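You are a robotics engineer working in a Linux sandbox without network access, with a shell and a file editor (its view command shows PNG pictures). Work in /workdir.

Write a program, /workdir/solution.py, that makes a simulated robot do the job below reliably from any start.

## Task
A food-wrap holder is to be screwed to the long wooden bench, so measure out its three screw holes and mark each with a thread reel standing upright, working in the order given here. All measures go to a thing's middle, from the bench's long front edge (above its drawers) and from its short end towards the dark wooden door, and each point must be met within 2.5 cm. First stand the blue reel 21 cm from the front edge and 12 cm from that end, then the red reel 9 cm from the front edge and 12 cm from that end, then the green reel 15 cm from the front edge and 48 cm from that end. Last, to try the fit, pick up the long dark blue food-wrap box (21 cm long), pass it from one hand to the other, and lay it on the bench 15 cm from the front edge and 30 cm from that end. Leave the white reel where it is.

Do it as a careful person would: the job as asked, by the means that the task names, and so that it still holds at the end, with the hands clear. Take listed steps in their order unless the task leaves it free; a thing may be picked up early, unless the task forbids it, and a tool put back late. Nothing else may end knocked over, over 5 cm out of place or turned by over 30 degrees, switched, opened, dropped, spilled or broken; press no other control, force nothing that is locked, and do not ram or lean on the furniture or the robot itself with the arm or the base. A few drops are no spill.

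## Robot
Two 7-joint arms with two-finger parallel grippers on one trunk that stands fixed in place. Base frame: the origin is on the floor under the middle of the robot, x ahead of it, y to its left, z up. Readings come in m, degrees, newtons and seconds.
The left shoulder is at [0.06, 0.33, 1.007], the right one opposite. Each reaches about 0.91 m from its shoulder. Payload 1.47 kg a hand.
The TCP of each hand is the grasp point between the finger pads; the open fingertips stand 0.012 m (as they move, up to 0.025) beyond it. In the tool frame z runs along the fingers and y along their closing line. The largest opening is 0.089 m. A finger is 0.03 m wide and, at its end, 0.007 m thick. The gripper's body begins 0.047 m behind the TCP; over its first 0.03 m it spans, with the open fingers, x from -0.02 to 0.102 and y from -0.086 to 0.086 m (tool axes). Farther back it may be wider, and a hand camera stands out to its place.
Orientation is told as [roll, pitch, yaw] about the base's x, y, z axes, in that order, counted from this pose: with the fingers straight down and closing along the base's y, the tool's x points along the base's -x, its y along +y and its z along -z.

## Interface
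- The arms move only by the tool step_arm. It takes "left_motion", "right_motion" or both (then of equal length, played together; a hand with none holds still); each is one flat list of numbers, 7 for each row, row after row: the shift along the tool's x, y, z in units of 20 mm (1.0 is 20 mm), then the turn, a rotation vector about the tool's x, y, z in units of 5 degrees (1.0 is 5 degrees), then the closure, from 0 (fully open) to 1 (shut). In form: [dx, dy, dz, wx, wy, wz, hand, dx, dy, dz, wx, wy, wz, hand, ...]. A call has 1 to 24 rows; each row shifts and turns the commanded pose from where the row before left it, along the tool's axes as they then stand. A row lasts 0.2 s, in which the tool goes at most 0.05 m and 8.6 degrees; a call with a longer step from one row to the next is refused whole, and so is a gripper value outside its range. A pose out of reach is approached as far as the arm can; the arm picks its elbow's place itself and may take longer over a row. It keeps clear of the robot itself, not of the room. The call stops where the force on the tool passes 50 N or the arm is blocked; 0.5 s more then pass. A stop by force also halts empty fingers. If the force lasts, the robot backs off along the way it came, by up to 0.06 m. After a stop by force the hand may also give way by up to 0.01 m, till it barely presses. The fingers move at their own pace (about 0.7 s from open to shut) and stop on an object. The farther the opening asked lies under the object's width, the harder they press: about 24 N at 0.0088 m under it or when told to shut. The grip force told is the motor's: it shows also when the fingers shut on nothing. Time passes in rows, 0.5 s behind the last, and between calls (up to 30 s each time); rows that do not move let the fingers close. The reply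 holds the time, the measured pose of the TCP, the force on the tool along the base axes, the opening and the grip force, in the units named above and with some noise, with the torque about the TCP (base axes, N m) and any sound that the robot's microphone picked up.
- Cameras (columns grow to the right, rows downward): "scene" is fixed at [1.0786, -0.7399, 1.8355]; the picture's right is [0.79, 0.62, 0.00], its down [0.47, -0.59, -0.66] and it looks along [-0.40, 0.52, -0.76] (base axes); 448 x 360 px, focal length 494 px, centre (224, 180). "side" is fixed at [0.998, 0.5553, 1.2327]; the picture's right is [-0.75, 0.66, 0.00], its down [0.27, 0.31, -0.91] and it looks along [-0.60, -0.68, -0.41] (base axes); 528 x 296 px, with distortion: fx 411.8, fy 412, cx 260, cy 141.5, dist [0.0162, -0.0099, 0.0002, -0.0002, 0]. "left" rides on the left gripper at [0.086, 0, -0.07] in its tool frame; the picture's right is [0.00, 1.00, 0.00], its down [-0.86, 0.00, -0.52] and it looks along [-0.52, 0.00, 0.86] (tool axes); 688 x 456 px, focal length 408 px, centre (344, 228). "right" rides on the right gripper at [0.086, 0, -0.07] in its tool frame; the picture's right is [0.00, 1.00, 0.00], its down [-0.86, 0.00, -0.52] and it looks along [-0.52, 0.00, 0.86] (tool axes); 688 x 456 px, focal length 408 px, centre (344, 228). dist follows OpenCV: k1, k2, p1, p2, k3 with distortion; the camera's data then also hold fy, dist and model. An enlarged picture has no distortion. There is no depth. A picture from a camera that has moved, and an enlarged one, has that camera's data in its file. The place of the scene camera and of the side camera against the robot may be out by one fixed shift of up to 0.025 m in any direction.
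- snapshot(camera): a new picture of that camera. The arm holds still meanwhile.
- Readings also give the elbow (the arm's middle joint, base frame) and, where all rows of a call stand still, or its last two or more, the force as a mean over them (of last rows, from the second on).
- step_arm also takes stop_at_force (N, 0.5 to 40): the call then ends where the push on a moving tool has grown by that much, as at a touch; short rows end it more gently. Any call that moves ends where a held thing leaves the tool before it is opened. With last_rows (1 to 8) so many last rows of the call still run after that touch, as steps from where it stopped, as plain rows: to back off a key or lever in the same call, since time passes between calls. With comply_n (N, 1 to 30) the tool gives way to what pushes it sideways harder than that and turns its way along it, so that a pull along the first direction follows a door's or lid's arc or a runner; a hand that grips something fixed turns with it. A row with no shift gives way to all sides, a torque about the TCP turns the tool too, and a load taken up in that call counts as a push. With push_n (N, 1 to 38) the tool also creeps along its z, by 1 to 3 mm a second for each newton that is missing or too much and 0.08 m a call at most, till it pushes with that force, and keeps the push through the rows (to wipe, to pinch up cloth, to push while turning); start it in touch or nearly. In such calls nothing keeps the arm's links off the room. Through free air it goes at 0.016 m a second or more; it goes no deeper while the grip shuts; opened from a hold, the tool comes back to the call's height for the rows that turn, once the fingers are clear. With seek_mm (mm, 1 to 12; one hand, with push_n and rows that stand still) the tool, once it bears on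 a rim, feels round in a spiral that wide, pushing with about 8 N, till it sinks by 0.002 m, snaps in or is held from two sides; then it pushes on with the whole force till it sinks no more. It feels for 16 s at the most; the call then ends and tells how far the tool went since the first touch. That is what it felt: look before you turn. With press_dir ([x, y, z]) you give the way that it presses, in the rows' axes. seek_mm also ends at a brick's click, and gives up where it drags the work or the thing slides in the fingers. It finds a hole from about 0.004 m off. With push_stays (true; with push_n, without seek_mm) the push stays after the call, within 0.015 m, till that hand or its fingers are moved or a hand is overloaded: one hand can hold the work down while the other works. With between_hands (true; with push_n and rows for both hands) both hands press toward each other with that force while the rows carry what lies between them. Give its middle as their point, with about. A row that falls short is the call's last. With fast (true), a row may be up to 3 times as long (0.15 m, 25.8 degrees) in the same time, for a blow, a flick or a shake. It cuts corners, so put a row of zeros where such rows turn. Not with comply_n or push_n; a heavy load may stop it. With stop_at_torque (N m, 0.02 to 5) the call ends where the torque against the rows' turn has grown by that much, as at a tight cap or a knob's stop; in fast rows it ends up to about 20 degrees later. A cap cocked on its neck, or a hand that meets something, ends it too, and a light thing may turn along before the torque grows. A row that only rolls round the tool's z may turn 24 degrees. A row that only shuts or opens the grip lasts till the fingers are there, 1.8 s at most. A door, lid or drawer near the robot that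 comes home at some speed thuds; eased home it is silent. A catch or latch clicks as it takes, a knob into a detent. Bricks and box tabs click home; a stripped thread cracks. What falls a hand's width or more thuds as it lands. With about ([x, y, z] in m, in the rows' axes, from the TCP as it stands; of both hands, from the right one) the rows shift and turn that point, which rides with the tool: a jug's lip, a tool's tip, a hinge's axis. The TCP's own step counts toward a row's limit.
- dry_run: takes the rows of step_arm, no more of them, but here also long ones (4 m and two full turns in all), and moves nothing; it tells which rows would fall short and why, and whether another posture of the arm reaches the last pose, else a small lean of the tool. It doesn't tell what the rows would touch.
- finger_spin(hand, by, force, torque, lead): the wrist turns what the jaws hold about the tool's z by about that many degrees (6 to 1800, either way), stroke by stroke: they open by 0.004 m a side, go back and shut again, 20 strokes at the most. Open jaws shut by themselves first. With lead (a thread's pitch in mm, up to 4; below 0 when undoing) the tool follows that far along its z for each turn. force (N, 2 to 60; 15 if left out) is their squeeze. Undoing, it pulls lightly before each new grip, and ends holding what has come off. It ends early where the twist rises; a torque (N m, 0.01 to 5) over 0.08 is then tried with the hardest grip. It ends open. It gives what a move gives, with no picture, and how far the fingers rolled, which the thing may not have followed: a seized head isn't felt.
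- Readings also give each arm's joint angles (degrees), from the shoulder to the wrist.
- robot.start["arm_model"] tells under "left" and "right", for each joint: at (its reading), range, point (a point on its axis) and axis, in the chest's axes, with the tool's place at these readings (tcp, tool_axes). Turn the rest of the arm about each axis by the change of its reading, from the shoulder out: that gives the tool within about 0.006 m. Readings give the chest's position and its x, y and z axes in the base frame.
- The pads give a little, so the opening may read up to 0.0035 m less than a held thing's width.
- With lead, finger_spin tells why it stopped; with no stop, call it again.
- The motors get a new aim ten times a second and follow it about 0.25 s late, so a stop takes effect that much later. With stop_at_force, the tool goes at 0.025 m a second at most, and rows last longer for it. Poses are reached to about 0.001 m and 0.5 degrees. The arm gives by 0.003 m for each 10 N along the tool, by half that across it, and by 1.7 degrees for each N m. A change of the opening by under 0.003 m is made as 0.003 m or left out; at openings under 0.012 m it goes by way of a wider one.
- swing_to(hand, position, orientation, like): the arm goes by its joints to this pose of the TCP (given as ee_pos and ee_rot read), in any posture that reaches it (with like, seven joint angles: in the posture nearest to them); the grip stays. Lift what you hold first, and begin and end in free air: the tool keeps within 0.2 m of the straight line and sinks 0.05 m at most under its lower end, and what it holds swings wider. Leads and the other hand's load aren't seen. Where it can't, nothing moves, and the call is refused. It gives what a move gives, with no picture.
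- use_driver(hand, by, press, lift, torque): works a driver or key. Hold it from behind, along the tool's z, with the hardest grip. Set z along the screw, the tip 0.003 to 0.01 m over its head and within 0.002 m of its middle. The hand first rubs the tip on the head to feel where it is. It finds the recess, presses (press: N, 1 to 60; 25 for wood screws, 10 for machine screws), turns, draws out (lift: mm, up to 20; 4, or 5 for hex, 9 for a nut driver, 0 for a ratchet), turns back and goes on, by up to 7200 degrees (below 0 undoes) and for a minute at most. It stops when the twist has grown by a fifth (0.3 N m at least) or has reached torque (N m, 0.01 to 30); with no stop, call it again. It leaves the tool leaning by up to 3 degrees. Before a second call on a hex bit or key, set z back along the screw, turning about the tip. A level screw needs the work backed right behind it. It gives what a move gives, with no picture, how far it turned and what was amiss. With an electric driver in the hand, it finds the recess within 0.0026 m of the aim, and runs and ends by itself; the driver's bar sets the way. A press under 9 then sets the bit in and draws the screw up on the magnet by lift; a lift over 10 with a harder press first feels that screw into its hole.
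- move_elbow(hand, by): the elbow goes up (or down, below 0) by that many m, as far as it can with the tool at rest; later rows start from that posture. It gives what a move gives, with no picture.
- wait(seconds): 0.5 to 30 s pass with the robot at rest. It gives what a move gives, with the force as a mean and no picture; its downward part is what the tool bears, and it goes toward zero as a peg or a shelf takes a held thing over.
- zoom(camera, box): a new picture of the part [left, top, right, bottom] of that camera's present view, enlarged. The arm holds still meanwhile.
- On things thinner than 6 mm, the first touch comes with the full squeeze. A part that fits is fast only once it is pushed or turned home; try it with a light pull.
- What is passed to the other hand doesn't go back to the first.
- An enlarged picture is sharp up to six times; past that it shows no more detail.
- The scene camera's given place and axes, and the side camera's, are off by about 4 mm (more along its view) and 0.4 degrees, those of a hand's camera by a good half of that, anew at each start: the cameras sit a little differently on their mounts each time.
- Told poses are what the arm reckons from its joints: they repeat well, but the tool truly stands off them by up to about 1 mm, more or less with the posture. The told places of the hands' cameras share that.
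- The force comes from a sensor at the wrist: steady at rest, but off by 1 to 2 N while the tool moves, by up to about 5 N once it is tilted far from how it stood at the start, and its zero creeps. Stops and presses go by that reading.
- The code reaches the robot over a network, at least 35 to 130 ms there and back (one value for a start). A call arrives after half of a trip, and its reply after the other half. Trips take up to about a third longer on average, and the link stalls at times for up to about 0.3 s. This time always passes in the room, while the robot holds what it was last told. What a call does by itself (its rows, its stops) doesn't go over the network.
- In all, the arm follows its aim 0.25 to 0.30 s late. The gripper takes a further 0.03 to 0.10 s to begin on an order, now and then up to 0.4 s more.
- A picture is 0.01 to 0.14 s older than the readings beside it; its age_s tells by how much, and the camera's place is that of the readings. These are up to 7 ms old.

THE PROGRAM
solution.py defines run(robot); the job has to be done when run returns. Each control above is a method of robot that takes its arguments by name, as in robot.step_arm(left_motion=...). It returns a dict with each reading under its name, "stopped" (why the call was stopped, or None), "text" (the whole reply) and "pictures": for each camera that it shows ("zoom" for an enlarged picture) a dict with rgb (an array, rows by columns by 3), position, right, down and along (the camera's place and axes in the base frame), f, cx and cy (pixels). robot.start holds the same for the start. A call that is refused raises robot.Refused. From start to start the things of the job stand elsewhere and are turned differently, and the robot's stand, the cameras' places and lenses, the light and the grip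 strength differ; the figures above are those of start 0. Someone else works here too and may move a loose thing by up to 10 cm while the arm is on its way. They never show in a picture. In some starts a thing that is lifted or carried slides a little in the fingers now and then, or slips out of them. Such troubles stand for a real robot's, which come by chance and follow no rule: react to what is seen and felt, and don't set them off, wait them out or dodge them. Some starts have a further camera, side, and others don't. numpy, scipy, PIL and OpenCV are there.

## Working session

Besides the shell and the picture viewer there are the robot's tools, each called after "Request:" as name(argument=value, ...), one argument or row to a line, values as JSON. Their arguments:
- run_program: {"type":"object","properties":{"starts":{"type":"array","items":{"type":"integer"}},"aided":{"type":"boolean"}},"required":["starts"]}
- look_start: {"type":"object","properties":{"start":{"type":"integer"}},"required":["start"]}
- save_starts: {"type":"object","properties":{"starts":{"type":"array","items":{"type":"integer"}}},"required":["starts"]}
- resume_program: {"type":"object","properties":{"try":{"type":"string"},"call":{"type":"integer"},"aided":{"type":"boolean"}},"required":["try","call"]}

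Start 0 reads:
clock: 0.0
left_ee_pos: [0.4038, 0.2262, 1.0675]
left_ee_rot: [0.0, -0.1, 0.0]
left_contact_force: [0.0, 0.0, 0.0]
left_wrist_torque: [0.0, 0.0, 0.0]
left_opening: 0.0888
left_finger_force: 0.0
left_joint angles: [83.2, -40.2, -47.0, 121.5, -28.2, 88.6, -135.4]
left_elbow: [0.079, 0.4949, 1.2539]
right_ee_pos: [0.3691, -0.1308, 1.0998]
right_ee_rot: [-0.1, -0.2, -0.1]
right_contact_force: [0.0, 0.0, 0.0]
right_wrist_torque: [0.0, 0.0, 0.0]
right_opening: 0.0888
right_finger_force: 0.0
right_joint angles: [57.8, -22.7, -19.5, 116.0, -7.6, 85.5, -139.6]
right_elbow: [0.0389, -0.396, 1.2959]
chest position: [0.0001, 0.0002, 1.007]
chest axes: [[1.0, -0.0004, 0.0], [0.0004, 1.0, 0.0], [0.0, 0.0, 1.0]]
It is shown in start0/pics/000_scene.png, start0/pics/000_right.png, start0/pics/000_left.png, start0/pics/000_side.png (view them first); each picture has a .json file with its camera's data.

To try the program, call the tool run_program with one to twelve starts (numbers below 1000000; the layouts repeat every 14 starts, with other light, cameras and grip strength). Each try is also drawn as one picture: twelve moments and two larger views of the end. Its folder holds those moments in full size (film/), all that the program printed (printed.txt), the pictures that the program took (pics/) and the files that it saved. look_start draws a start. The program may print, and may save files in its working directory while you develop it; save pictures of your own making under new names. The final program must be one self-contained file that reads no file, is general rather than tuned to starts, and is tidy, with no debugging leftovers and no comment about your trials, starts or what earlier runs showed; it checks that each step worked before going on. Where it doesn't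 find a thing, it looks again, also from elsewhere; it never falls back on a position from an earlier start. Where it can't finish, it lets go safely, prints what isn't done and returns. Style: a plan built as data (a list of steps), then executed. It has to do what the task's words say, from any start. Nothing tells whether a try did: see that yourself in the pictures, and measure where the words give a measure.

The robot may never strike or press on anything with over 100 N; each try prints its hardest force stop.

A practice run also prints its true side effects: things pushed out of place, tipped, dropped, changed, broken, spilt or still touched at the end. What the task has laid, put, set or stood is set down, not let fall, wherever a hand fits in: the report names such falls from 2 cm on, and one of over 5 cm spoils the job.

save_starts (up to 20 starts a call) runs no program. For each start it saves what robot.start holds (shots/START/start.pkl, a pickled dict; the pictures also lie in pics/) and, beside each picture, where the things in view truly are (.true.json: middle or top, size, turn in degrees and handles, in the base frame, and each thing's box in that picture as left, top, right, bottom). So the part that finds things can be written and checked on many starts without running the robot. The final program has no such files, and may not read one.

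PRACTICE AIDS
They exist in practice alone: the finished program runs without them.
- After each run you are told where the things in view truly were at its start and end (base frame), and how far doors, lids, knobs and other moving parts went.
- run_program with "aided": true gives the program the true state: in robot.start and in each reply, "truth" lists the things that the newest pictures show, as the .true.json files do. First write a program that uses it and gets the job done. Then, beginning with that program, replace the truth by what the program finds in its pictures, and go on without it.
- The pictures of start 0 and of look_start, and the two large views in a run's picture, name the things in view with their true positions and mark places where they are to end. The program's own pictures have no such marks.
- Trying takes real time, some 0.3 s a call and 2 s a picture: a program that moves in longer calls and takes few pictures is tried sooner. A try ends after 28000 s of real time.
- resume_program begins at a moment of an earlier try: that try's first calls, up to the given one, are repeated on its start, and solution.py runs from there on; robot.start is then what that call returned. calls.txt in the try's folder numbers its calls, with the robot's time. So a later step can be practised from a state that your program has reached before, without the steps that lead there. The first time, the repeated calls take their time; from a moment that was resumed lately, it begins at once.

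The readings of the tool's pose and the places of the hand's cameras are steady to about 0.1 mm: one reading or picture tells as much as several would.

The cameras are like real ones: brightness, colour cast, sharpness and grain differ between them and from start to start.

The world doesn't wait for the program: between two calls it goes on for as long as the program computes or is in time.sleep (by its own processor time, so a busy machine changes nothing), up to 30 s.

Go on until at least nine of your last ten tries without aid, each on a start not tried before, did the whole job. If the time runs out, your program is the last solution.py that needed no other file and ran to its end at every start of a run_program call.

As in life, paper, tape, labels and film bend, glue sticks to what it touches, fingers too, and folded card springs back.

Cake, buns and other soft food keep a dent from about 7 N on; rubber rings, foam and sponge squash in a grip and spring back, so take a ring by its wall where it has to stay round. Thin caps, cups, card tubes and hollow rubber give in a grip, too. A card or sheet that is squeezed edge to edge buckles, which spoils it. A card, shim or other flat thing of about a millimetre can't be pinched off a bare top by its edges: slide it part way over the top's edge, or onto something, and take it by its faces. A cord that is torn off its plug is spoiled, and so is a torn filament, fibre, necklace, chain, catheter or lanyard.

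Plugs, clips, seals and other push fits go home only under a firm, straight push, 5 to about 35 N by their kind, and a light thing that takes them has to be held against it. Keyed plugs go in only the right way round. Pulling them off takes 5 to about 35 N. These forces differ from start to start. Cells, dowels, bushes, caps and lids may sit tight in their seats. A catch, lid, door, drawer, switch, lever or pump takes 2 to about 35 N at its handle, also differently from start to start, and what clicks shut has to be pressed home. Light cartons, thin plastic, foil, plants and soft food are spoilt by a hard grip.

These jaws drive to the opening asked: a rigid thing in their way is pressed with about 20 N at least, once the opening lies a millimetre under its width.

```bash
cd /workdir; ls -laR . | head -50; for f in start0/pics/*.json; do echo $f; cat $f; echo; done; nproc; python3 -c "import cv2, scipy, numpy; print(cv2.__version__, scipy.__version__, numpy.__version__)"
```

```text
.:
total 16
drwxr-xr-x  4 agent agent 4096 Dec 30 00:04 .
drwxr-xr-x 22 root  root  4096 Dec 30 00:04 ..
drwxr-xr-x  2 agent agent 4096 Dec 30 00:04 pics
drwxr-xr-x  3 agent agent 4096 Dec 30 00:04 start0

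./pics:
total 8
drwxr-xr-x 2 agent agent 4096 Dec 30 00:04 .
drwxr-xr-x 4 agent agent 4096 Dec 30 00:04 ..

./start0:
total 12
drwxr-xr-x 3 agent agent 4096 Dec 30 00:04 .
drwxr-xr-x 4 agent agent 4096 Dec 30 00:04 ..
drwxr-xr-x 2 agent agent 4096 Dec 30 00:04 pics

./start0/pics:
total 1296
drwxr-xr-x 2 agent agent   4096 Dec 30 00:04 .
drwxr-xr-x 3 agent agent   4096 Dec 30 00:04 ..
-rw-r--r-- 1 agent agent    196 Jan  1  1970 000_left.json
-rw-r--r-- 1 agent agent 354361 Jan  1  1970 000_left.png
-rw-r--r-- 1 agent agent    197 Jan  1  1970 000_right.json
-rw-r--r-- 1 agent agent 409958 Jan  1  1970 000_right.png
-rw-r--r-- 1 agent agent    198 Jan  1  1970 000_scene.json
-rw-r--r-- 1 agent agent 276504 Jan  1  1970 000_scene.png
-rw-r--r-- 1 agent agent    276 Jan  1  1970 000_side.json
-rw-r--r-- 1 agent agent 252433 Jan  1  1970 000_side.png
start0/pics/000_left.json
{"position": [0.3194, 0.2259, 1.1381], "right": [0.0018, 1.0, 0.0006], "down": [0.8555, -0.0019, 0.5177], "along": [0.5177, -0.0004, -0.8555], "f": 407.9, "cx": 344.0, "cy": 228.0, "age_s": 0.037}
start0/pics/000_right.json
{"position": [0.2831, -0.1319, 1.1696], "right": [0.0036, 1.0, -0.0021], "down": [0.8544, -0.002, 0.5196], "along": [0.5196, -0.0037, -0.8544], "f": 407.9, "cx": 344.0, "cy": 228.0, "age_s": 0.028}
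start0/pics/000_scene.json
{"position": [1.0786, -0.7399, 1.8355], "right": [0.7868, 0.6173, 0.0], "down": [0.4662, -0.5943, -0.6554], "along": [-0.4045, 0.5156, -0.7553], "f": 494.5, "cx": 224.0, "cy": 180.0, "age_s": 0.107}
start0/pics/000_side.json
{"position": [0.998, 0.5553, 1.2327], "right": [-0.7497, 0.6618, 0.0], "down": [0.2703, 0.3062, -0.9128], "along": [-0.6041, -0.6843, -0.4085], "f": 411.8, "cx": 260.0, "cy": 141.5, "fy": 412.0, "dist": [0.0162, -0.0099, 0.0002, -0.0002, 0], "model": "radial", "age_s": 0.119}
2
4.12.0 1.16.1 2.3.5
```

View /workdir/start0/pics/000_scene.png

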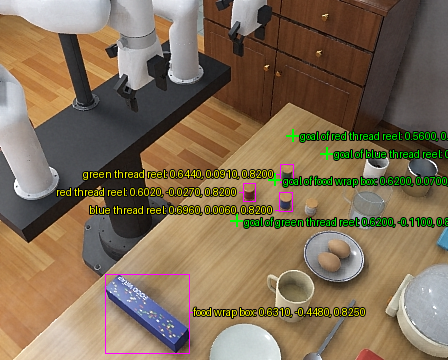

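View /workdir/start0/pics/000_right.png

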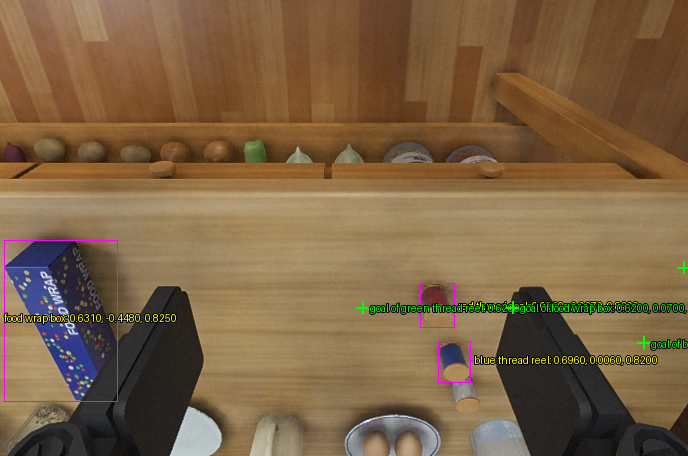

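View /workdir/start0/pics/000_left.png

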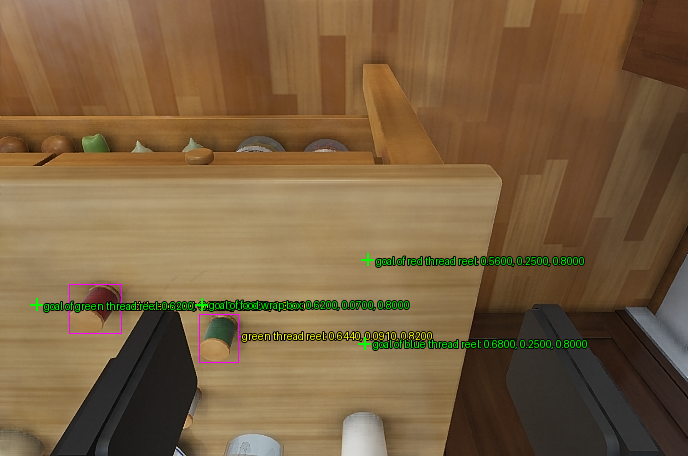

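View /workdir/start0/pics/000_side.png

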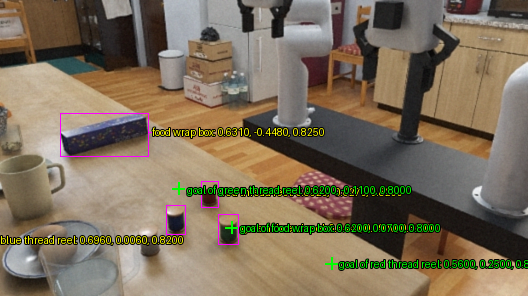

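Request:
save_starts(
  starts=[0,1,2,3,4,5,6,7,8,9,10,11,12,13,14,15,16,17,18,19],
)

```text
shots/0: start.pkl, pics/000_scene.true.json, pics/000_right.true.json, pics/000_left.true.json, pics/000_side.true.json
shots/1: start.pkl, pics/000_scene.true.json, pics/000_right.true.json, pics/000_left.true.json, pics/000_side.true.json
shots/2: start.pkl, pics/000_scene.true.json, pics/000_right.true.json, pics/000_left.true.json, pics/000_side.true.json
shots/3: start.pkl, pics/000_scene.true.json, pics/000_right.true.json, pics/000_left.true.json, pics/000_side.true.json
shots/4: start.pkl, pics/000_scene.true.json, pics/000_right.true.json, pics/000_left.true.json, pics/000_side.true.json
shots/5: start.pkl, pics/000_scene.true.json, pics/000_right.true.json, pics/000_left.true.json, pics/000_side.true.json
shots/6: start.pkl, pics/000_scene.true.json, pics/000_right.true.json, pics/000_left.true.json, pics/000_side.true.json
shots/7: start.pkl, pics/000_scene.true.json, pics/000_right.true.json, pics/000_left.true.json, pics/000_side.true.json
shots/8: start.pkl, pics/000_scene.true.json, pics/000_right.true.json, pics/000_left.true.json, pics/000_side.true.json
shots/9: start.pkl, pics/000_scene.true.json, pics/000_right.true.json, pics/000_left.true.json, pics/000_side.true.json
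shots/10: start.pkl, pics/000_scene.true.json, pics/000_right.true.json, pics/000_left.true.json, pics/000_side.true.json
shots/11: start.pkl, pics/000_scene.true.json, pics/000_right.true.json, pics/000_left.true.json, pics/000_side.true.json
shots/12: start.pkl, pics/000_scene.true.json, pics/000_right.true.json, pics/000_left.true.json, pics/000_side.true.json
shots/13: start.pkl, pics/000_scene.true.json, pics/000_right.true.json, pics/000_left.true.json, pics/000_side.true.json
shots/14: start.pkl, pics/000_scene.true.json, pics/000_right.true.json, pics/000_left.true.json, pics/000_side.true.json
shots/15: start.pkl, pics/000_scene.true.json, pics/000_right.true.json, pics/000_left.true.json, pics/000_side.true.json
shots/16: start.pkl, pics/000_scene.true.json, pics/000_right.true.json, pics/000_left.true.json, pics/000_side.true.json
shots/17: start.pkl, pics/000_scene.true.json, pics/000_right.true.json, pics/000_left.true.json, pics/000_side.true.json
shots/18: start.pkl, pics/000_scene.true.json, pics/000_right.true.json, pics/000_left.true.json, pics/000_side.true.json
shots/19: start.pkl, pics/000_scene.true.json, pics/000_right.true.json, pics/000_left.true.json, pics/000_side.true.json
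```

```bash
cd /workdir; ls -R shots/0; cat shots/0/pics/000_scene.true.json; echo; python3 -c "
import pickle
s=pickle.load(open('shots/0/start.pkl','rb'))
for k,v in s.items():
    if k=='pictures':
        for c,p in v.items(): print(c,{a:(b.shape if a=='rgb' else b) for a,b in p.items()})
    else: print(k,repr(v))
"
```

```text
shots/0:
pics
start.pkl

shots/0/pics:
000_left.json
000_left.png
000_left.true.json
000_right.json
000_right.png
000_right.true.json
000_scene.json
000_scene.png
000_scene.true.json
000_side.json
000_side.png
000_side.true.json
{"time_s": 0.0, "things": [{"name": "blue thread reel", "centre": [0.696, 0.006, 0.82], "size": [0.032, 0.032, 0.04], "yaw": 62.0, "tilt": 0, "foot_top_z": [0.8, 0.84], "box": [279, 192, 292, 211]}, {"name": "front edge strip", "top": [0.597, -0.58, 0.8], "size": [1.8, 0.22], "yaw": -90.0}, {"name": "red thread reel", "centre": [0.602, -0.027, 0.82], "size": [0.032, 0.032, 0.04], "yaw": 172.0, "tilt": 0, "foot_top_z": [0.8, 0.84], "box": [243, 183, 255, 201]}, {"name": "green thread reel", "centre": [0.644, 0.091, 0.82], "size": [0.032, 0.032, 0.04], "yaw": -150.0, "tilt": 0, "foot_top_z": [0.8, 0.84], "box": [280, 164, 293, 182]}, {"name": "food wrap box", "centre": [0.631, -0.448, 0.825], "size": [0.21, 0.045, 0.05], "yaw": 180.0, "tilt": 0, "foot_top_z": [0.8, 0.85], "box": [105, 274, 189, 353]}]}
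stopped None
text 'clock: 0.0\nleft_ee_pos: [0.4038, 0.2262, 1.0675]\nleft_ee_rot: [0.0, -0.1, 0.0]\nleft_contact_force: [0.0, 0.0, 0.0]\nleft_wrist_torque: [0.0, 0.0, 0.0]\nleft_opening: 0.0888\nleft_finger_force: 0.0\nleft_joint angles: [83.2, -40.2, -47.0, 121.5, -28.2, 88.6, -135.4]\nleft_elbow: [0.079, 0.4949, 1.2539]\nright_ee_pos: [0.3691, -0.1308, 1.0998]\nright_ee_rot: [-0.1, -0.2, -0.1]\nright_contact_force: [0.0, 0.0, 0.0]\nright_wrist_torque: [0.0, 0.0, 0.0]\nright_opening: 0.0888\nright_finger_force: 0.0\nright_joint angles: [57.8, -22.7, -19.5, 116.0, -7.6, 85.5, -139.6]\nright_elbow: [0.0389, -0.396, 1.2959]\nchest position: [0.0001, 0.0002, 1.007]\nchest axes: [[1.0, -0.0004, 0.0], [0.0004, 1.0, 0.0], [0.0, 0.0, 1.0]]'
clock 0.0
left_ee_pos [0.4038, 0.2262, 1.0675]
left_ee_rot [0.0, -0.1, 0.0]
left_contact_force [0.0, 0.0, 0.0]
left_wrist_torque [0.0, 0.0, 0.0]
left_opening 0.0888
left_finger_force 0.0
left_joint angles [83.2, -40.2, -47.0, 121.5, -28.2, 88.6, -135.4]
left_elbow [0.079, 0.4949, 1.2539]
right_ee_pos [0.3691, -0.1308, 1.0998]
right_ee_rot [-0.1, -0.2, -0.1]
right_contact_force [0.0, 0.0, 0.0]
right_wrist_torque [0.0, 0.0, 0.0]
right_opening 0.0888
right_finger_force 0.0
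right_joint angles [57.8, -22.7, -19.5, 116.0, -7.6, 85.5, -139.6]
right_elbow [0.0389, -0.396, 1.2959]
chest position [0.0001, 0.0002, 1.007]
chest axes [[1.0, -0.0004, 0.0], [0.0004, 1.0, 0.0], [0.0, 0.0, 1.0]]
scene {'position': array([ 1.0786, -0.7399,  1.8355]), 'right': array([0.7868, 0.6173, 0.    ]), 'down': array([ 0.4662, -0.5943, -0.6554]), 'along': array([-0.4045,  0.5156, -0.7553]), 'f': 494.5, 'cx': 224.0, 'cy': 180.0, 'age_s': 0.107, 'rgb': (360, 448, 3)}
right {'position': array([ 0.2831, -0.1319,  1.1696]), 'right': array([ 0.0036,  1.    , -0.0021]), 'down': array([ 0.8544, -0.002 ,  0.5196]), 'along': array([ 0.5196, -0.0037, -0.8544]), 'f': 407.9, 'cx': 344.0, 'cy': 228.0, 'age_s': 0.028, 'rgb': (456, 688, 3)}
left {'position': array([0.3194, 0.2259, 1.1381]), 'right': array([1.8e-03, 1.0e+00, 6.0e-04]), 'down': array([ 0.8555, -0.0019,  0.5177]), 'along': array([ 5.177e-01, -4.000e-04, -8.555e-01]), 'f': 407.9, 'cx': 344.0, 'cy': 228.0, 'age_s': 0.037, 'rgb': (456, 688, 3)}
side {'position': array([0.998 , 0.5553, 1.2327]), 'right': array([-0.7497,  0.6618,  0.    ]), 'down': array([ 0.2703,  0.3062, -0.9128]), 'along': array([-0.6041, -0.6843, -0.4085]), 'f': 411.8, 'cx': 260.0, 'cy': 141.5, 'fy': 412.0, 'dist': array([ 0.0162, -0.0099,  0.0002, -0.0002,  0.    ]), 'model': 'radial', 'age_s': 0.119, 'rgb': (296, 528, 3)}
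arm_model {'left': {'at': [83.2, -40.22, -46.96, 121.5, -28.21, 88.64, -135.37], 'range': [[-175.0, 175.0], [-116.0, 118.0], [-175.0, 175.0], [-3.0, 181.0], [-175.0, 175.0], [-95.0, 178.0], [-175.0, 175.0]], 'point': [[0.06, 0.33, 0.0], [0.06, 0.33, 0.0], [0.0376, 0.5179, 0.2237], [0.0789, 0.4953, 0.2469], [0.3494, 0.2796, 0.3072], [0.3494, 0.2796, 0.3072], [0.4036, 0.2262, 0.2103]], 'axis': [[0.0, 0.0, -1.0], [0.993, 0.1184, 0.0], [0.0765, -0.6412, -0.7635], [0.6117, 0.6349, -0.4719], [-0.7113, 0.7025, 0.0232], [0.7027, 0.7115, 0.0008], [-0.001, -0.0001, 1.0]], 'slides': [False, False, False, False, False, False, False], 'tcp': [0.4037, 0.2262, 0.0605], 'tool_axes': [[-1.0, 0.0002, -0.001], [0.0002, 1.0, 0.0001], [0.001, 0.0001, -1.0]]}, 'right': {'at': [57.78, -22.66, -19.49, 115.99, -7.62, 85.48, -139.61], 'range': [[-175.0, 175.0], [-116.0, 118.0], [-175.0, 175.0], [-3.0, 181.0], [-175.0, 175.0], [-95.0, 178.0], [-175.0, 175.0]], 'point': [[0.06, -0.33, 0.0], [0.06, -0.33, 0.0], [-0.0002, -0.4255, 0.2704], [0.039, -0.3962, 0.2895], [0.3106, -0.1792, 0.3394], [0.3106, -0.1792, 0.3394], [0.3688, -0.1303, 0.2424]], 'axis': [[0.0, 0.0, 1.0], [-0.846, 0.5331, 0.0], [-0.2054, -0.3259, 0.9228], [-0.6333, 0.7631, 0.1286], [0.7607, 0.6444, -0.078], [-0.6466, 0.7628, -0.0037], [0.003, -0.0023, -1.0]], 'slides': [False, False, False, False, False, False, False], 'tcp': [0.3693, -0.1307, 0.0926], 'tool_axes': [[-1.0, 0.0018, -0.003], [0.0018, 1.0, -0.0023], [0.003, -0.0023, -1.0]]}}
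```

```bash
cd /workdir; python3 -c "
import json,glob,pickle
for i in range(20):
    d={}
    for f in glob.glob(f'shots/{i}/pics/*.true.json'):
        j=json.load(open(f))
        L=j if isinstance(j,list) else j.get('things',j)
        for t in L:
            d[t['name']]={k:v for k,v in t.items() if k not in('name','box')}
    s=pickle.load(open(f'shots/{i}/start.pkl','rb'))
    print(i,list(s['pictures']),s['left_ee_pos'],s['right_ee_pos'],s['chest position'])
    for k,v in sorted(d.items()): print('   ',k,v)
"
```

```text
0 ['scene', 'right', 'left', 'side'] [0.4038, 0.2262, 1.0675] [0.3691, -0.1308, 1.0998] [0.0001, 0.0002, 1.007]
    blue thread reel {'centre': [0.696, 0.006, 0.82], 'size': [0.032, 0.032, 0.04], 'yaw': 62.0, 'tilt': 0, 'foot_top_z': [0.8, 0.84]}
    food wrap box {'centre': [0.631, -0.448, 0.825], 'size': [0.21, 0.045, 0.05], 'yaw': 180.0, 'tilt': 0, 'foot_top_z': [0.8, 0.85]}
    front edge strip {'top': [0.597, -0.58, 0.8], 'size': [1.8, 0.22], 'yaw': -90.0}
    green thread reel {'centre': [0.644, 0.091, 0.82], 'size': [0.032, 0.032, 0.04], 'yaw': -150.0, 'tilt': 0, 'foot_top_z': [0.8, 0.84]}
    red thread reel {'centre': [0.602, -0.027, 0.82], 'size': [0.032, 0.032, 0.04], 'yaw': 172.0, 'tilt': 0, 'foot_top_z': [0.8, 0.84]}
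1 ['scene', 'right', 'left', 'side'] [0.4016, 0.2304, 1.0673] [0.4457, -0.1265, 1.0383] [0.0, -0.0, 1.007]
    blue thread reel {'centre': [0.655, 0.023, 0.82], 'size': [0.032, 0.032, 0.04], 'yaw': 71.0, 'tilt': 0, 'foot_top_z': [0.8, 0.84]}
    food wrap box {'centre': [0.572, -0.303, 0.825], 'size': [0.21, 0.045, 0.05], 'yaw': -180.0, 'tilt': 0, 'foot_top_z': [0.8, 0.85]}
    front edge strip {'top': [0.597, -0.53, 0.8], 'size': [1.8, 0.22], 'yaw': -90.0}
    green thread reel {'centre': [0.624, 0.099, 0.82], 'size': [0.032, 0.032, 0.04], 'yaw': 62.0, 'tilt': 0, 'foot_top_z': [0.8, 0.84]}
    red thread reel {'centre': [0.555, 0.036, 0.82], 'size': [0.032, 0.032, 0.04], 'yaw': 2.0, 'tilt': 0, 'foot_top_z': [0.8, 0.84]}
    white thread reel {'centre': [0.76, 0.08, 0.82], 'size': [0.032, 0.032, 0.04], 'yaw': -180.0, 'tilt': 0, 'foot_top_z': [0.8, 0.84]}
2 ['scene', 'right', 'left', 'side'] [0.4419, 0.308, 1.0518] [0.3824, -0.0837, 1.1276] [-0.0, -0.0, 1.0071]
    blue thread reel {'centre': [0.654, 0.063, 0.82], 'size': [0.032, 0.032, 0.04], 'yaw': 71.0, 'tilt': 0, 'foot_top_z': [0.8, 0.84]}
    food wrap box {'centre': [0.598, -0.218, 0.825], 'size': [0.21, 0.045, 0.05], 'yaw': 180.0, 'tilt': 0, 'foot_top_z': [0.8, 0.85]}
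    front edge strip {'top': [0.597, -0.53, 0.8], 'size': [1.8, 0.22], 'yaw': -90.0}
    green thread reel {'centre': [0.627, 0.118, 0.82], 'size': [0.032, 0.032, 0.04], 'yaw': -4.0, 'tilt': 0, 'foot_top_z': [0.8, 0.84]}
    red thread reel {'centre': [0.583, 0.044, 0.82], 'size': [0.032, 0.032, 0.04], 'yaw': -111.0, 'tilt': 0, 'foot_top_z': [0.8, 0.84]}
3 ['scene', 'right', 'left', 'side'] [0.3691, 0.1322, 1.1327] [0.4282, -0.1762, 1.0548] [-0.0001, -0.0001, 1.0069]
    blue thread reel {'centre': [0.688, -0.014, 0.82], 'size': [0.032, 0.032, 0.04], 'yaw': 146.0, 'tilt': 0, 'foot_top_z': [0.8, 0.84]}
    food wrap box {'centre': [0.546, -0.336, 0.825], 'size': [0.21, 0.045, 0.05], 'yaw': 180.0, 'tilt': 0, 'foot_top_z': [0.8, 0.85]}
    front edge strip {'top': [0.597, -0.58, 0.8], 'size': [1.8, 0.22], 'yaw': -90.0}
    green thread reel {'centre': [0.615, 0.062, 0.82], 'size': [0.032, 0.032, 0.04], 'yaw': -60.0, 'tilt': 0, 'foot_top_z': [0.8, 0.84]}
    red thread reel {'centre': [0.582, -0.013, 0.82], 'size': [0.032, 0.032, 0.04], 'yaw': -128.0, 'tilt': 0, 'foot_top_z': [0.8, 0.84]}
4 ['scene', 'right', 'left', 'side'] [0.4653, 0.2613, 1.0359] [0.4333, -0.1637, 1.0282] [-0.0001, 0.0001, 1.007]
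    blue thread reel {'centre': [0.757, 0.014, 0.82], 'size': [0.032, 0.032, 0.04], 'yaw': -61.0, 'tilt': 0, 'foot_top_z': [0.8, 0.84]}
    food wrap box {'centre': [0.701, -0.297, 0.825], 'size': [0.21, 0.045, 0.05], 'yaw': 180.0, 'tilt': 0, 'foot_top_z': [0.8, 0.85]}
    front edge strip {'top': [0.647, -0.58, 0.8], 'size': [1.8, 0.22], 'yaw': -90.0}
    green thread reel {'centre': [0.689, 0.063, 0.82], 'size': [0.032, 0.032, 0.04], 'yaw': 140.0, 'tilt': 0, 'foot_top_z': [0.8, 0.84]}
    red thread reel {'centre': [0.647, -0.008, 0.82], 'size': [0.032, 0.032, 0.04], 'yaw': 79.0, 'tilt': 0, 'foot_top_z': [0.8, 0.84]}
5 ['scene', 'right', 'left', 'side'] [0.4386, 0.2658, 1.0269] [0.3762, -0.1093, 1.0958] [-0.0002, 0.0, 1.0068]
    blue thread reel {'centre': [0.649, 0.046, 0.82], 'size': [0.032, 0.032, 0.04], 'yaw': 25.0, 'tilt': 0, 'foot_top_z': [0.8, 0.84]}
    food wrap box {'centre': [0.652, -0.182, 0.825], 'size': [0.21, 0.045, 0.05], 'yaw': 180.0, 'tilt': 0, 'foot_top_z': [0.8, 0.85]}
    front edge strip {'top': [0.597, -0.53, 0.8], 'size': [1.8, 0.22], 'yaw': -90.0}
    green thread reel {'centre': [0.611, 0.111, 0.82], 'size': [0.032, 0.032, 0.04], 'yaw': 95.0, 'tilt': 0, 'foot_top_z': [0.8, 0.84]}
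    red bean cup {'centre': [0.83, 0.3, 0.83], 'size': [0.06, 0.057, 0.06], 'yaw': 180.0, 'tilt': 0, 'foot_top_z': [0.8, 0.86]}
    red thread reel {'centre': [0.565, 0.043, 0.82], 'size': [0.032, 0.032, 0.04], 'yaw': -141.0, 'tilt': 0, 'foot_top_z': [0.8, 0.84]}
    white thread reel {'centre': [0.76, 0.08, 0.82], 'size': [0.032, 0.032, 0.04], 'yaw': 180.0, 'tilt': 0, 'foot_top_z': [0.8, 0.84]}
6 ['scene', 'right', 'left', 'side'] [0.4121, 0.2102, 1.0356] [0.4213, -0.1914, 1.0545] [-0.0001, -0.0001, 1.0072]
    blue thread reel {'centre': [0.702, -0.013, 0.82], 'size': [0.032, 0.032, 0.04], 'yaw': -67.0, 'tilt': 0, 'foot_top_z': [0.8, 0.84]}
    food wrap box {'centre': [0.677, -0.199, 0.825], 'size': [0.21, 0.045, 0.05], 'yaw': 180.0, 'tilt': 0, 'foot_top_z': [0.8, 0.85]}
    front edge strip {'top': [0.597, -0.58, 0.8], 'size': [1.8, 0.22], 'yaw': -90.0}
    green thread reel {'centre': [0.651, 0.072, 0.82], 'size': [0.032, 0.032, 0.04], 'yaw': -109.0, 'tilt': 0, 'foot_top_z': [0.8, 0.84]}
    red thread reel {'centre': [0.607, -0.011, 0.82], 'size': [0.032, 0.032, 0.04], 'yaw': -121.0, 'tilt': 0, 'foot_top_z': [0.8, 0.84]}
    white thread reel {'centre': [0.76, 0.03, 0.82], 'size': [0.032, 0.032, 0.04], 'yaw': 180.0, 'tilt': 0, 'foot_top_z': [0.8, 0.84]}
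7 ['scene', 'right', 'left', 'side'] [0.3665, 0.1376, 1.1147] [0.4356, -0.156, 1.0399] [0.0, 0.0, 1.007]
    blue thread reel {'centre': [0.666, -0.012, 0.82], 'size': [0.032, 0.032, 0.04], 'yaw': 110.0, 'tilt': 0, 'foot_top_z': [0.8, 0.84]}
    food wrap box {'centre': [0.682, -0.197, 0.825], 'size': [0.21, 0.045, 0.05], 'yaw': 180.0, 'tilt': 0, 'foot_top_z': [0.8, 0.85]}
    front edge strip {'top': [0.597, -0.58, 0.8], 'size': [1.8, 0.22], 'yaw': -90.0}
    green thread reel {'centre': [0.647, 0.06, 0.82], 'size': [0.032, 0.032, 0.04], 'yaw': 154.0, 'tilt': 0, 'foot_top_z': [0.8, 0.84]}
    red thread reel {'centre': [0.606, -0.008, 0.82], 'size': [0.032, 0.032, 0.04], 'yaw': 52.0, 'tilt': 0, 'foot_top_z': [0.8, 0.84]}
    white thread reel {'centre': [0.76, 0.03, 0.82], 'size': [0.032, 0.032, 0.04], 'yaw': 180.0, 'tilt': 0, 'foot_top_z': [0.8, 0.84]}
8 ['scene', 'right', 'left', 'side'] [0.4285, 0.1744, 1.0533] [0.3701, -0.1283, 1.1083] [0.0001, -0.0, 1.0069]
    blue thread reel {'centre': [0.664, 0.01, 0.82], 'size': [0.032, 0.032, 0.04], 'yaw': 140.0, 'tilt': 0, 'foot_top_z': [0.8, 0.84]}
    food wrap box {'centre': [0.596, -0.375, 0.825], 'size': [0.21, 0.045, 0.05], 'yaw': 180.0, 'tilt': 0, 'foot_top_z': [0.8, 0.85]}
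    front edge strip {'top': [0.597, -0.58, 0.8], 'size': [1.8, 0.22], 'yaw': -90.0}
    green thread reel {'centre': [0.596, 0.092, 0.82], 'size': [0.032, 0.032, 0.04], 'yaw': 57.0, 'tilt': 0, 'foot_top_z': [0.8, 0.84]}
    red thread reel {'centre': [0.556, -0.02, 0.82], 'size': [0.032, 0.032, 0.04], 'yaw': -129.0, 'tilt': 0, 'foot_top_z': [0.8, 0.84]}
    white thread reel {'centre': [0.76, 0.03, 0.82], 'size': [0.032, 0.032, 0.04], 'yaw': 180.0, 'tilt': 0, 'foot_top_z': [0.8, 0.84]}
9 ['scene', 'right', 'left', 'side'] [0.3682, 0.1344, 1.122] [0.3535, -0.1682, 1.1247] [-0.0001, -0.0, 1.0072]
    blue thread reel {'centre': [0.651, -0.032, 0.82], 'size': [0.032, 0.032, 0.04], 'yaw': -68.0, 'tilt': 0, 'foot_top_z': [0.8, 0.84]}
    food wrap box {'centre': [0.559, -0.327, 0.825], 'size': [0.21, 0.045, 0.05], 'yaw': -180.0, 'tilt': 0, 'foot_top_z': [0.8, 0.85]}
    front edge strip {'top': [0.597, -0.58, 0.8], 'size': [1.8, 0.22], 'yaw': -90.0}
    green thread reel {'centre': [0.592, 0.097, 0.82], 'size': [0.032, 0.032, 0.04], 'yaw': 94.0, 'tilt': 0, 'foot_top_z': [0.8, 0.84]}
    red thread reel {'centre': [0.551, 0.006, 0.82], 'size': [0.032, 0.032, 0.04], 'yaw': 140.0, 'tilt': 0, 'foot_top_z': [0.8, 0.84]}
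10 ['scene', 'right', 'left', 'side'] [0.3528, 0.1698, 1.0987] [0.365, -0.1433, 1.1062] [0.0001, 0.0001, 1.007]
    blue thread reel {'centre': [0.708, 0.007, 0.82], 'size': [0.032, 0.032, 0.04], 'yaw': 1.0, 'tilt': 0, 'foot_top_z': [0.8, 0.84]}
    food wrap box {'centre': [0.733, -0.265, 0.825], 'size': [0.21, 0.045, 0.05], 'yaw': 180.0, 'tilt': 0, 'foot_top_z': [0.8, 0.85]}
    front edge strip {'top': [0.647, -0.58, 0.8], 'size': [1.8, 0.22], 'yaw': -90.0}
    green thread reel {'centre': [0.642, 0.058, 0.82], 'size': [0.032, 0.032, 0.04], 'yaw': 91.0, 'tilt': 0, 'foot_top_z': [0.8, 0.84]}
    red thread reel {'centre': [0.62, -0.01, 0.82], 'size': [0.032, 0.032, 0.04], 'yaw': 180.0, 'tilt': 0, 'foot_top_z': [0.8, 0.84]}
11 ['scene', 'right', 'left', 'side'] [0.3386, 0.1967, 1.1257] [0.3809, -0.0919, 1.0616] [0.0, 0.0, 1.0073]
    blue thread reel {'centre': [0.689, 0.0, 0.82], 'size': [0.032, 0.032, 0.04], 'yaw': 85.0, 'tilt': 0, 'foot_top_z': [0.8, 0.84]}
    food wrap box {'centre': [0.648, -0.168, 0.825], 'size': [0.21, 0.045, 0.05], 'yaw': 180.0, 'tilt': 0, 'foot_top_z': [0.8, 0.85]}
    front edge strip {'top': [0.597, -0.58, 0.8], 'size': [1.8, 0.22], 'yaw': -90.0}
    green thread reel {'centre': [0.618, 0.076, 0.82], 'size': [0.032, 0.032, 0.04], 'yaw': -89.0, 'tilt': 0, 'foot_top_z': [0.8, 0.84]}
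    red thread reel {'centre': [0.597, 0.007, 0.82], 'size': [0.032, 0.032, 0.04], 'yaw': -172.0, 'tilt': 0, 'foot_top_z': [0.8, 0.84]}
12 ['scene', 'right', 'left', 'side'] [0.4632, 0.2705, 1.0362] [0.4235, -0.1876, 1.0378] [0.0, -0.0001, 1.0068]
    blue thread reel {'centre': [0.663, 0.012, 0.82], 'size': [0.032, 0.032, 0.04], 'yaw': -150.0, 'tilt': 0, 'foot_top_z': [0.8, 0.84]}
    food wrap box {'centre': [0.597, -0.342, 0.825], 'size': [0.21, 0.045, 0.05], 'yaw': 180.0, 'tilt': 0, 'foot_top_z': [0.8, 0.85]}
    front edge strip {'top': [0.597, -0.58, 0.8], 'size': [1.8, 0.22], 'yaw': -90.0}
    green thread reel {'centre': [0.63, 0.11, 0.82], 'size': [0.032, 0.032, 0.04], 'yaw': 180.0, 'tilt': 0, 'foot_top_z': [0.8, 0.84]}
    red bean cup {'centre': [0.83, 0.25, 0.83], 'size': [0.06, 0.057, 0.06], 'yaw': 180.0, 'tilt': 0, 'foot_top_z': [0.8, 0.86]}
    red thread reel {'centre': [0.57, -0.01, 0.82], 'size': [0.032, 0.032, 0.04], 'yaw': 180.0, 'tilt': 0, 'foot_top_z': [0.8, 0.84]}
    white thread reel {'centre': [0.76, 0.03, 0.82], 'size': [0.032, 0.032, 0.04], 'yaw': 180.0, 'tilt': 0, 'foot_top_z': [0.8, 0.84]}
13 ['scene', 'right', 'left', 'side'] [0.4059, 0.2222, 1.0818] [0.3794, -0.0971, 1.1207] [0.0001, -0.0001, 1.0069]
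    blue thread reel {'centre': [0.675, 0.006, 0.82], 'size': [0.032, 0.032, 0.04], 'yaw': -176.0, 'tilt': 0, 'foot_top_z': [0.8, 0.84]}
    food wrap box {'centre': [0.556, -0.309, 0.825], 'size': [0.21, 0.045, 0.05], 'yaw': -180.0, 'tilt': 0, 'foot_top_z': [0.8, 0.85]}
    front edge strip {'top': [0.597, -0.53, 0.8], 'size': [1.8, 0.22], 'yaw': -90.0}
    green thread reel {'centre': [0.644, 0.12, 0.82], 'size': [0.032, 0.032, 0.04], 'yaw': 8.0, 'tilt': 0, 'foot_top_z': [0.8, 0.84]}
    red thread reel {'centre': [0.587, 0.034, 0.82], 'size': [0.032, 0.032, 0.04], 'yaw': 18.0, 'tilt': 0, 'foot_top_z': [0.8, 0.84]}
14 ['scene', 'right', 'left', 'side'] [0.3679, 0.1331, 1.1222] [0.4217, -0.1905, 1.0543] [0.0, 0.0, 1.007]
    blue thread reel {'centre': [0.696, 0.006, 0.82], 'size': [0.032, 0.032, 0.04], 'yaw': 62.0, 'tilt': 0, 'foot_top_z': [0.8, 0.84]}
    food wrap box {'centre': [0.631, -0.448, 0.825], 'size': [0.21, 0.045, 0.05], 'yaw': 180.0, 'tilt': 0, 'foot_top_z': [0.8, 0.85]}
    front edge strip {'top': [0.597, -0.58, 0.8], 'size': [1.8, 0.22], 'yaw': -90.0}
    green thread reel {'centre': [0.644, 0.091, 0.82], 'size': [0.032, 0.032, 0.04], 'yaw': -150.0, 'tilt': 0, 'foot_top_z': [0.8, 0.84]}
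    red thread reel {'centre': [0.602, -0.027, 0.82], 'size': [0.032, 0.032, 0.04], 'yaw': 172.0, 'tilt': 0, 'foot_top_z': [0.8, 0.84]}
15 ['scene', 'right', 'left', 'side'] [0.4163, 0.2021, 1.0482] [0.3835, -0.081, 1.1323] [0.0002, 0.0, 1.007]
    blue thread reel {'centre': [0.655, 0.023, 0.82], 'size': [0.032, 0.032, 0.04], 'yaw': 71.0, 'tilt': 0, 'foot_top_z': [0.8, 0.84]}
    food wrap box {'centre': [0.572, -0.303, 0.825], 'size': [0.21, 0.045, 0.05], 'yaw': 180.0, 'tilt': 0, 'foot_top_z': [0.8, 0.85]}
    green thread reel {'centre': [0.624, 0.099, 0.82], 'size': [0.032, 0.032, 0.04], 'yaw': 62.0, 'tilt': 0, 'foot_top_z': [0.8, 0.84]}
    red thread reel {'centre': [0.555, 0.036, 0.82], 'size': [0.032, 0.032, 0.04], 'yaw': 2.0, 'tilt': 0, 'foot_top_z': [0.8, 0.84]}
    white thread reel {'centre': [0.76, 0.08, 0.82], 'size': [0.032, 0.032, 0.04], 'yaw': 180.0, 'tilt': 0, 'foot_top_z': [0.8, 0.84]}
16 ['scene', 'right', 'left', 'side'] [0.3769, 0.269, 1.0785] [0.378, -0.103, 1.0687] [0.0001, 0.0001, 1.0071]
    blue thread reel {'centre': [0.654, 0.063, 0.82], 'size': [0.032, 0.032, 0.04], 'yaw': 71.0, 'tilt': 0, 'foot_top_z': [0.8, 0.84]}
    food wrap box {'centre': [0.598, -0.218, 0.825], 'size': [0.21, 0.045, 0.05], 'yaw': 180.0, 'tilt': 0, 'foot_top_z': [0.8, 0.85]}
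    front edge strip {'top': [0.597, -0.53, 0.8], 'size': [1.8, 0.22], 'yaw': -90.0}
    green thread reel {'centre': [0.627, 0.118, 0.82], 'size': [0.032, 0.032, 0.04], 'yaw': -4.0, 'tilt': 0, 'foot_top_z': [0.8, 0.84]}
    red thread reel {'centre': [0.583, 0.044, 0.82], 'size': [0.032, 0.032, 0.04], 'yaw': -111.0, 'tilt': 0, 'foot_top_z': [0.8, 0.84]}
17 ['scene', 'right', 'left', 'side'] [0.4112, 0.2107, 1.0685] [0.4458, -0.125, 1.0497] [0.0001, -0.0003, 1.0071]
    blue thread reel {'centre': [0.688, -0.014, 0.82], 'size': [0.032, 0.032, 0.04], 'yaw': 146.0, 'tilt': 0, 'foot_top_z': [0.8, 0.84]}
    food wrap box {'centre': [0.546, -0.336, 0.825], 'size': [0.21, 0.045, 0.05], 'yaw': 180.0, 'tilt': 0, 'foot_top_z': [0.8, 0.85]}
    front edge strip {'top': [0.597, -0.58, 0.8], 'size': [1.8, 0.22], 'yaw': -90.0}
    green thread reel {'centre': [0.615, 0.062, 0.82], 'size': [0.032, 0.032, 0.04], 'yaw': -60.0, 'tilt': 0, 'foot_top_z': [0.8, 0.84]}
    red thread reel {'centre': [0.582, -0.013, 0.82], 'size': [0.032, 0.032, 0.04], 'yaw': -128.0, 'tilt': 0, 'foot_top_z': [0.8, 0.84]}
    white thread reel {'centre': [0.76, 0.03, 0.82], 'size': [0.032, 0.032, 0.04], 'yaw': 180.0, 'tilt': 0, 'foot_top_z': [0.8, 0.84]}
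18 ['scene', 'right', 'left', 'side'] [0.3531, 0.1676, 1.1284] [0.3648, -0.1423, 1.085] [-0.0001, 0.0001, 1.0069]
    blue thread reel {'centre': [0.757, 0.014, 0.82], 'size': [0.032, 0.032, 0.04], 'yaw': -61.0, 'tilt': 0, 'foot_top_z': [0.8, 0.84]}
    food wrap box {'centre': [0.701, -0.297, 0.825], 'size': [0.21, 0.045, 0.05], 'yaw': 180.0, 'tilt': 0, 'foot_top_z': [0.8, 0.85]}
    front edge strip {'top': [0.647, -0.58, 0.8], 'size': [1.8, 0.22], 'yaw': -90.0}
    green thread reel {'centre': [0.689, 0.063, 0.82], 'size': [0.032, 0.032, 0.04], 'yaw': 140.0, 'tilt': 0, 'foot_top_z': [0.8, 0.84]}
    red thread reel {'centre': [0.647, -0.008, 0.82], 'size': [0.032, 0.032, 0.04], 'yaw': 79.0, 'tilt': 0, 'foot_top_z': [0.8, 0.84]}
19 ['scene', 'right', 'left', 'side'] [0.4008, 0.2853, 1.081] [0.3856, -0.0676, 1.0733] [0.0002, 0.0001, 1.007]
    blue thread reel {'centre': [0.649, 0.046, 0.82], 'size': [0.032, 0.032, 0.04], 'yaw': 25.0, 'tilt': 0, 'foot_top_z': [0.8, 0.84]}
    food wrap box {'centre': [0.652, -0.182, 0.825], 'size': [0.21, 0.045, 0.05], 'yaw': 180.0, 'tilt': 0, 'foot_top_z': [0.8, 0.85]}
    green thread reel {'centre': [0.611, 0.111, 0.82], 'size': [0.032, 0.032, 0.04], 'yaw': 95.0, 'tilt': 0, 'foot_top_z': [0.8, 0.84]}
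    red thread reel {'centre': [0.565, 0.043, 0.82], 'size': [0.032, 0.032, 0.04], 'yaw': -141.0, 'tilt': 0, 'foot_top_z': [0.8, 0.84]}
```

```bash
cd /workdir; mkdir -p dev; cat > dev/mont.py <<'E'
import sys,pickle,numpy as np,cv2
def mont(ims,cols,scale=1.0):
    ims=[cv2.resize(i,None,fx=scale,fy=scale,interpolation=cv2.INTER_AREA if scale<1 else cv2.INTER_CUBIC) for i in ims]
    h=max(i.shape[0] for i in ims);w=max(i.shape[1] for i in ims)
    rows=(len(ims)+cols-1)//cols
    out=np.zeros((rows*h,cols*w,3),np.uint8)
    for k,i in enumerate(ims):
        out[(k//cols)*h:(k//cols)*h+i.shape[0],(k%cols)*w:(k%cols)*w+i.shape[1]]=i
    return out
if __name__=='__main__':
    for cam,cols,sc in(('scene',4,1),('left',3,0.8),('right',3,.8),('side',3,1)):
        ims=[]
        for i in range(14):
            s=pickle.load(open(f'shots/{i}/start.pkl','rb'))
            im=s['pictures'][cam]['rgb'][:,:,::-1].copy()
            cv2.putText(im,str(i),(5,20),0,.7,(0,255,255),2)
            ims.append(im)
        cv2.imwrite(f'dev/m_{cam}.png',mont(ims,cols,sc))
E
python3 dev/mont.py
```

```text
(no output)
```

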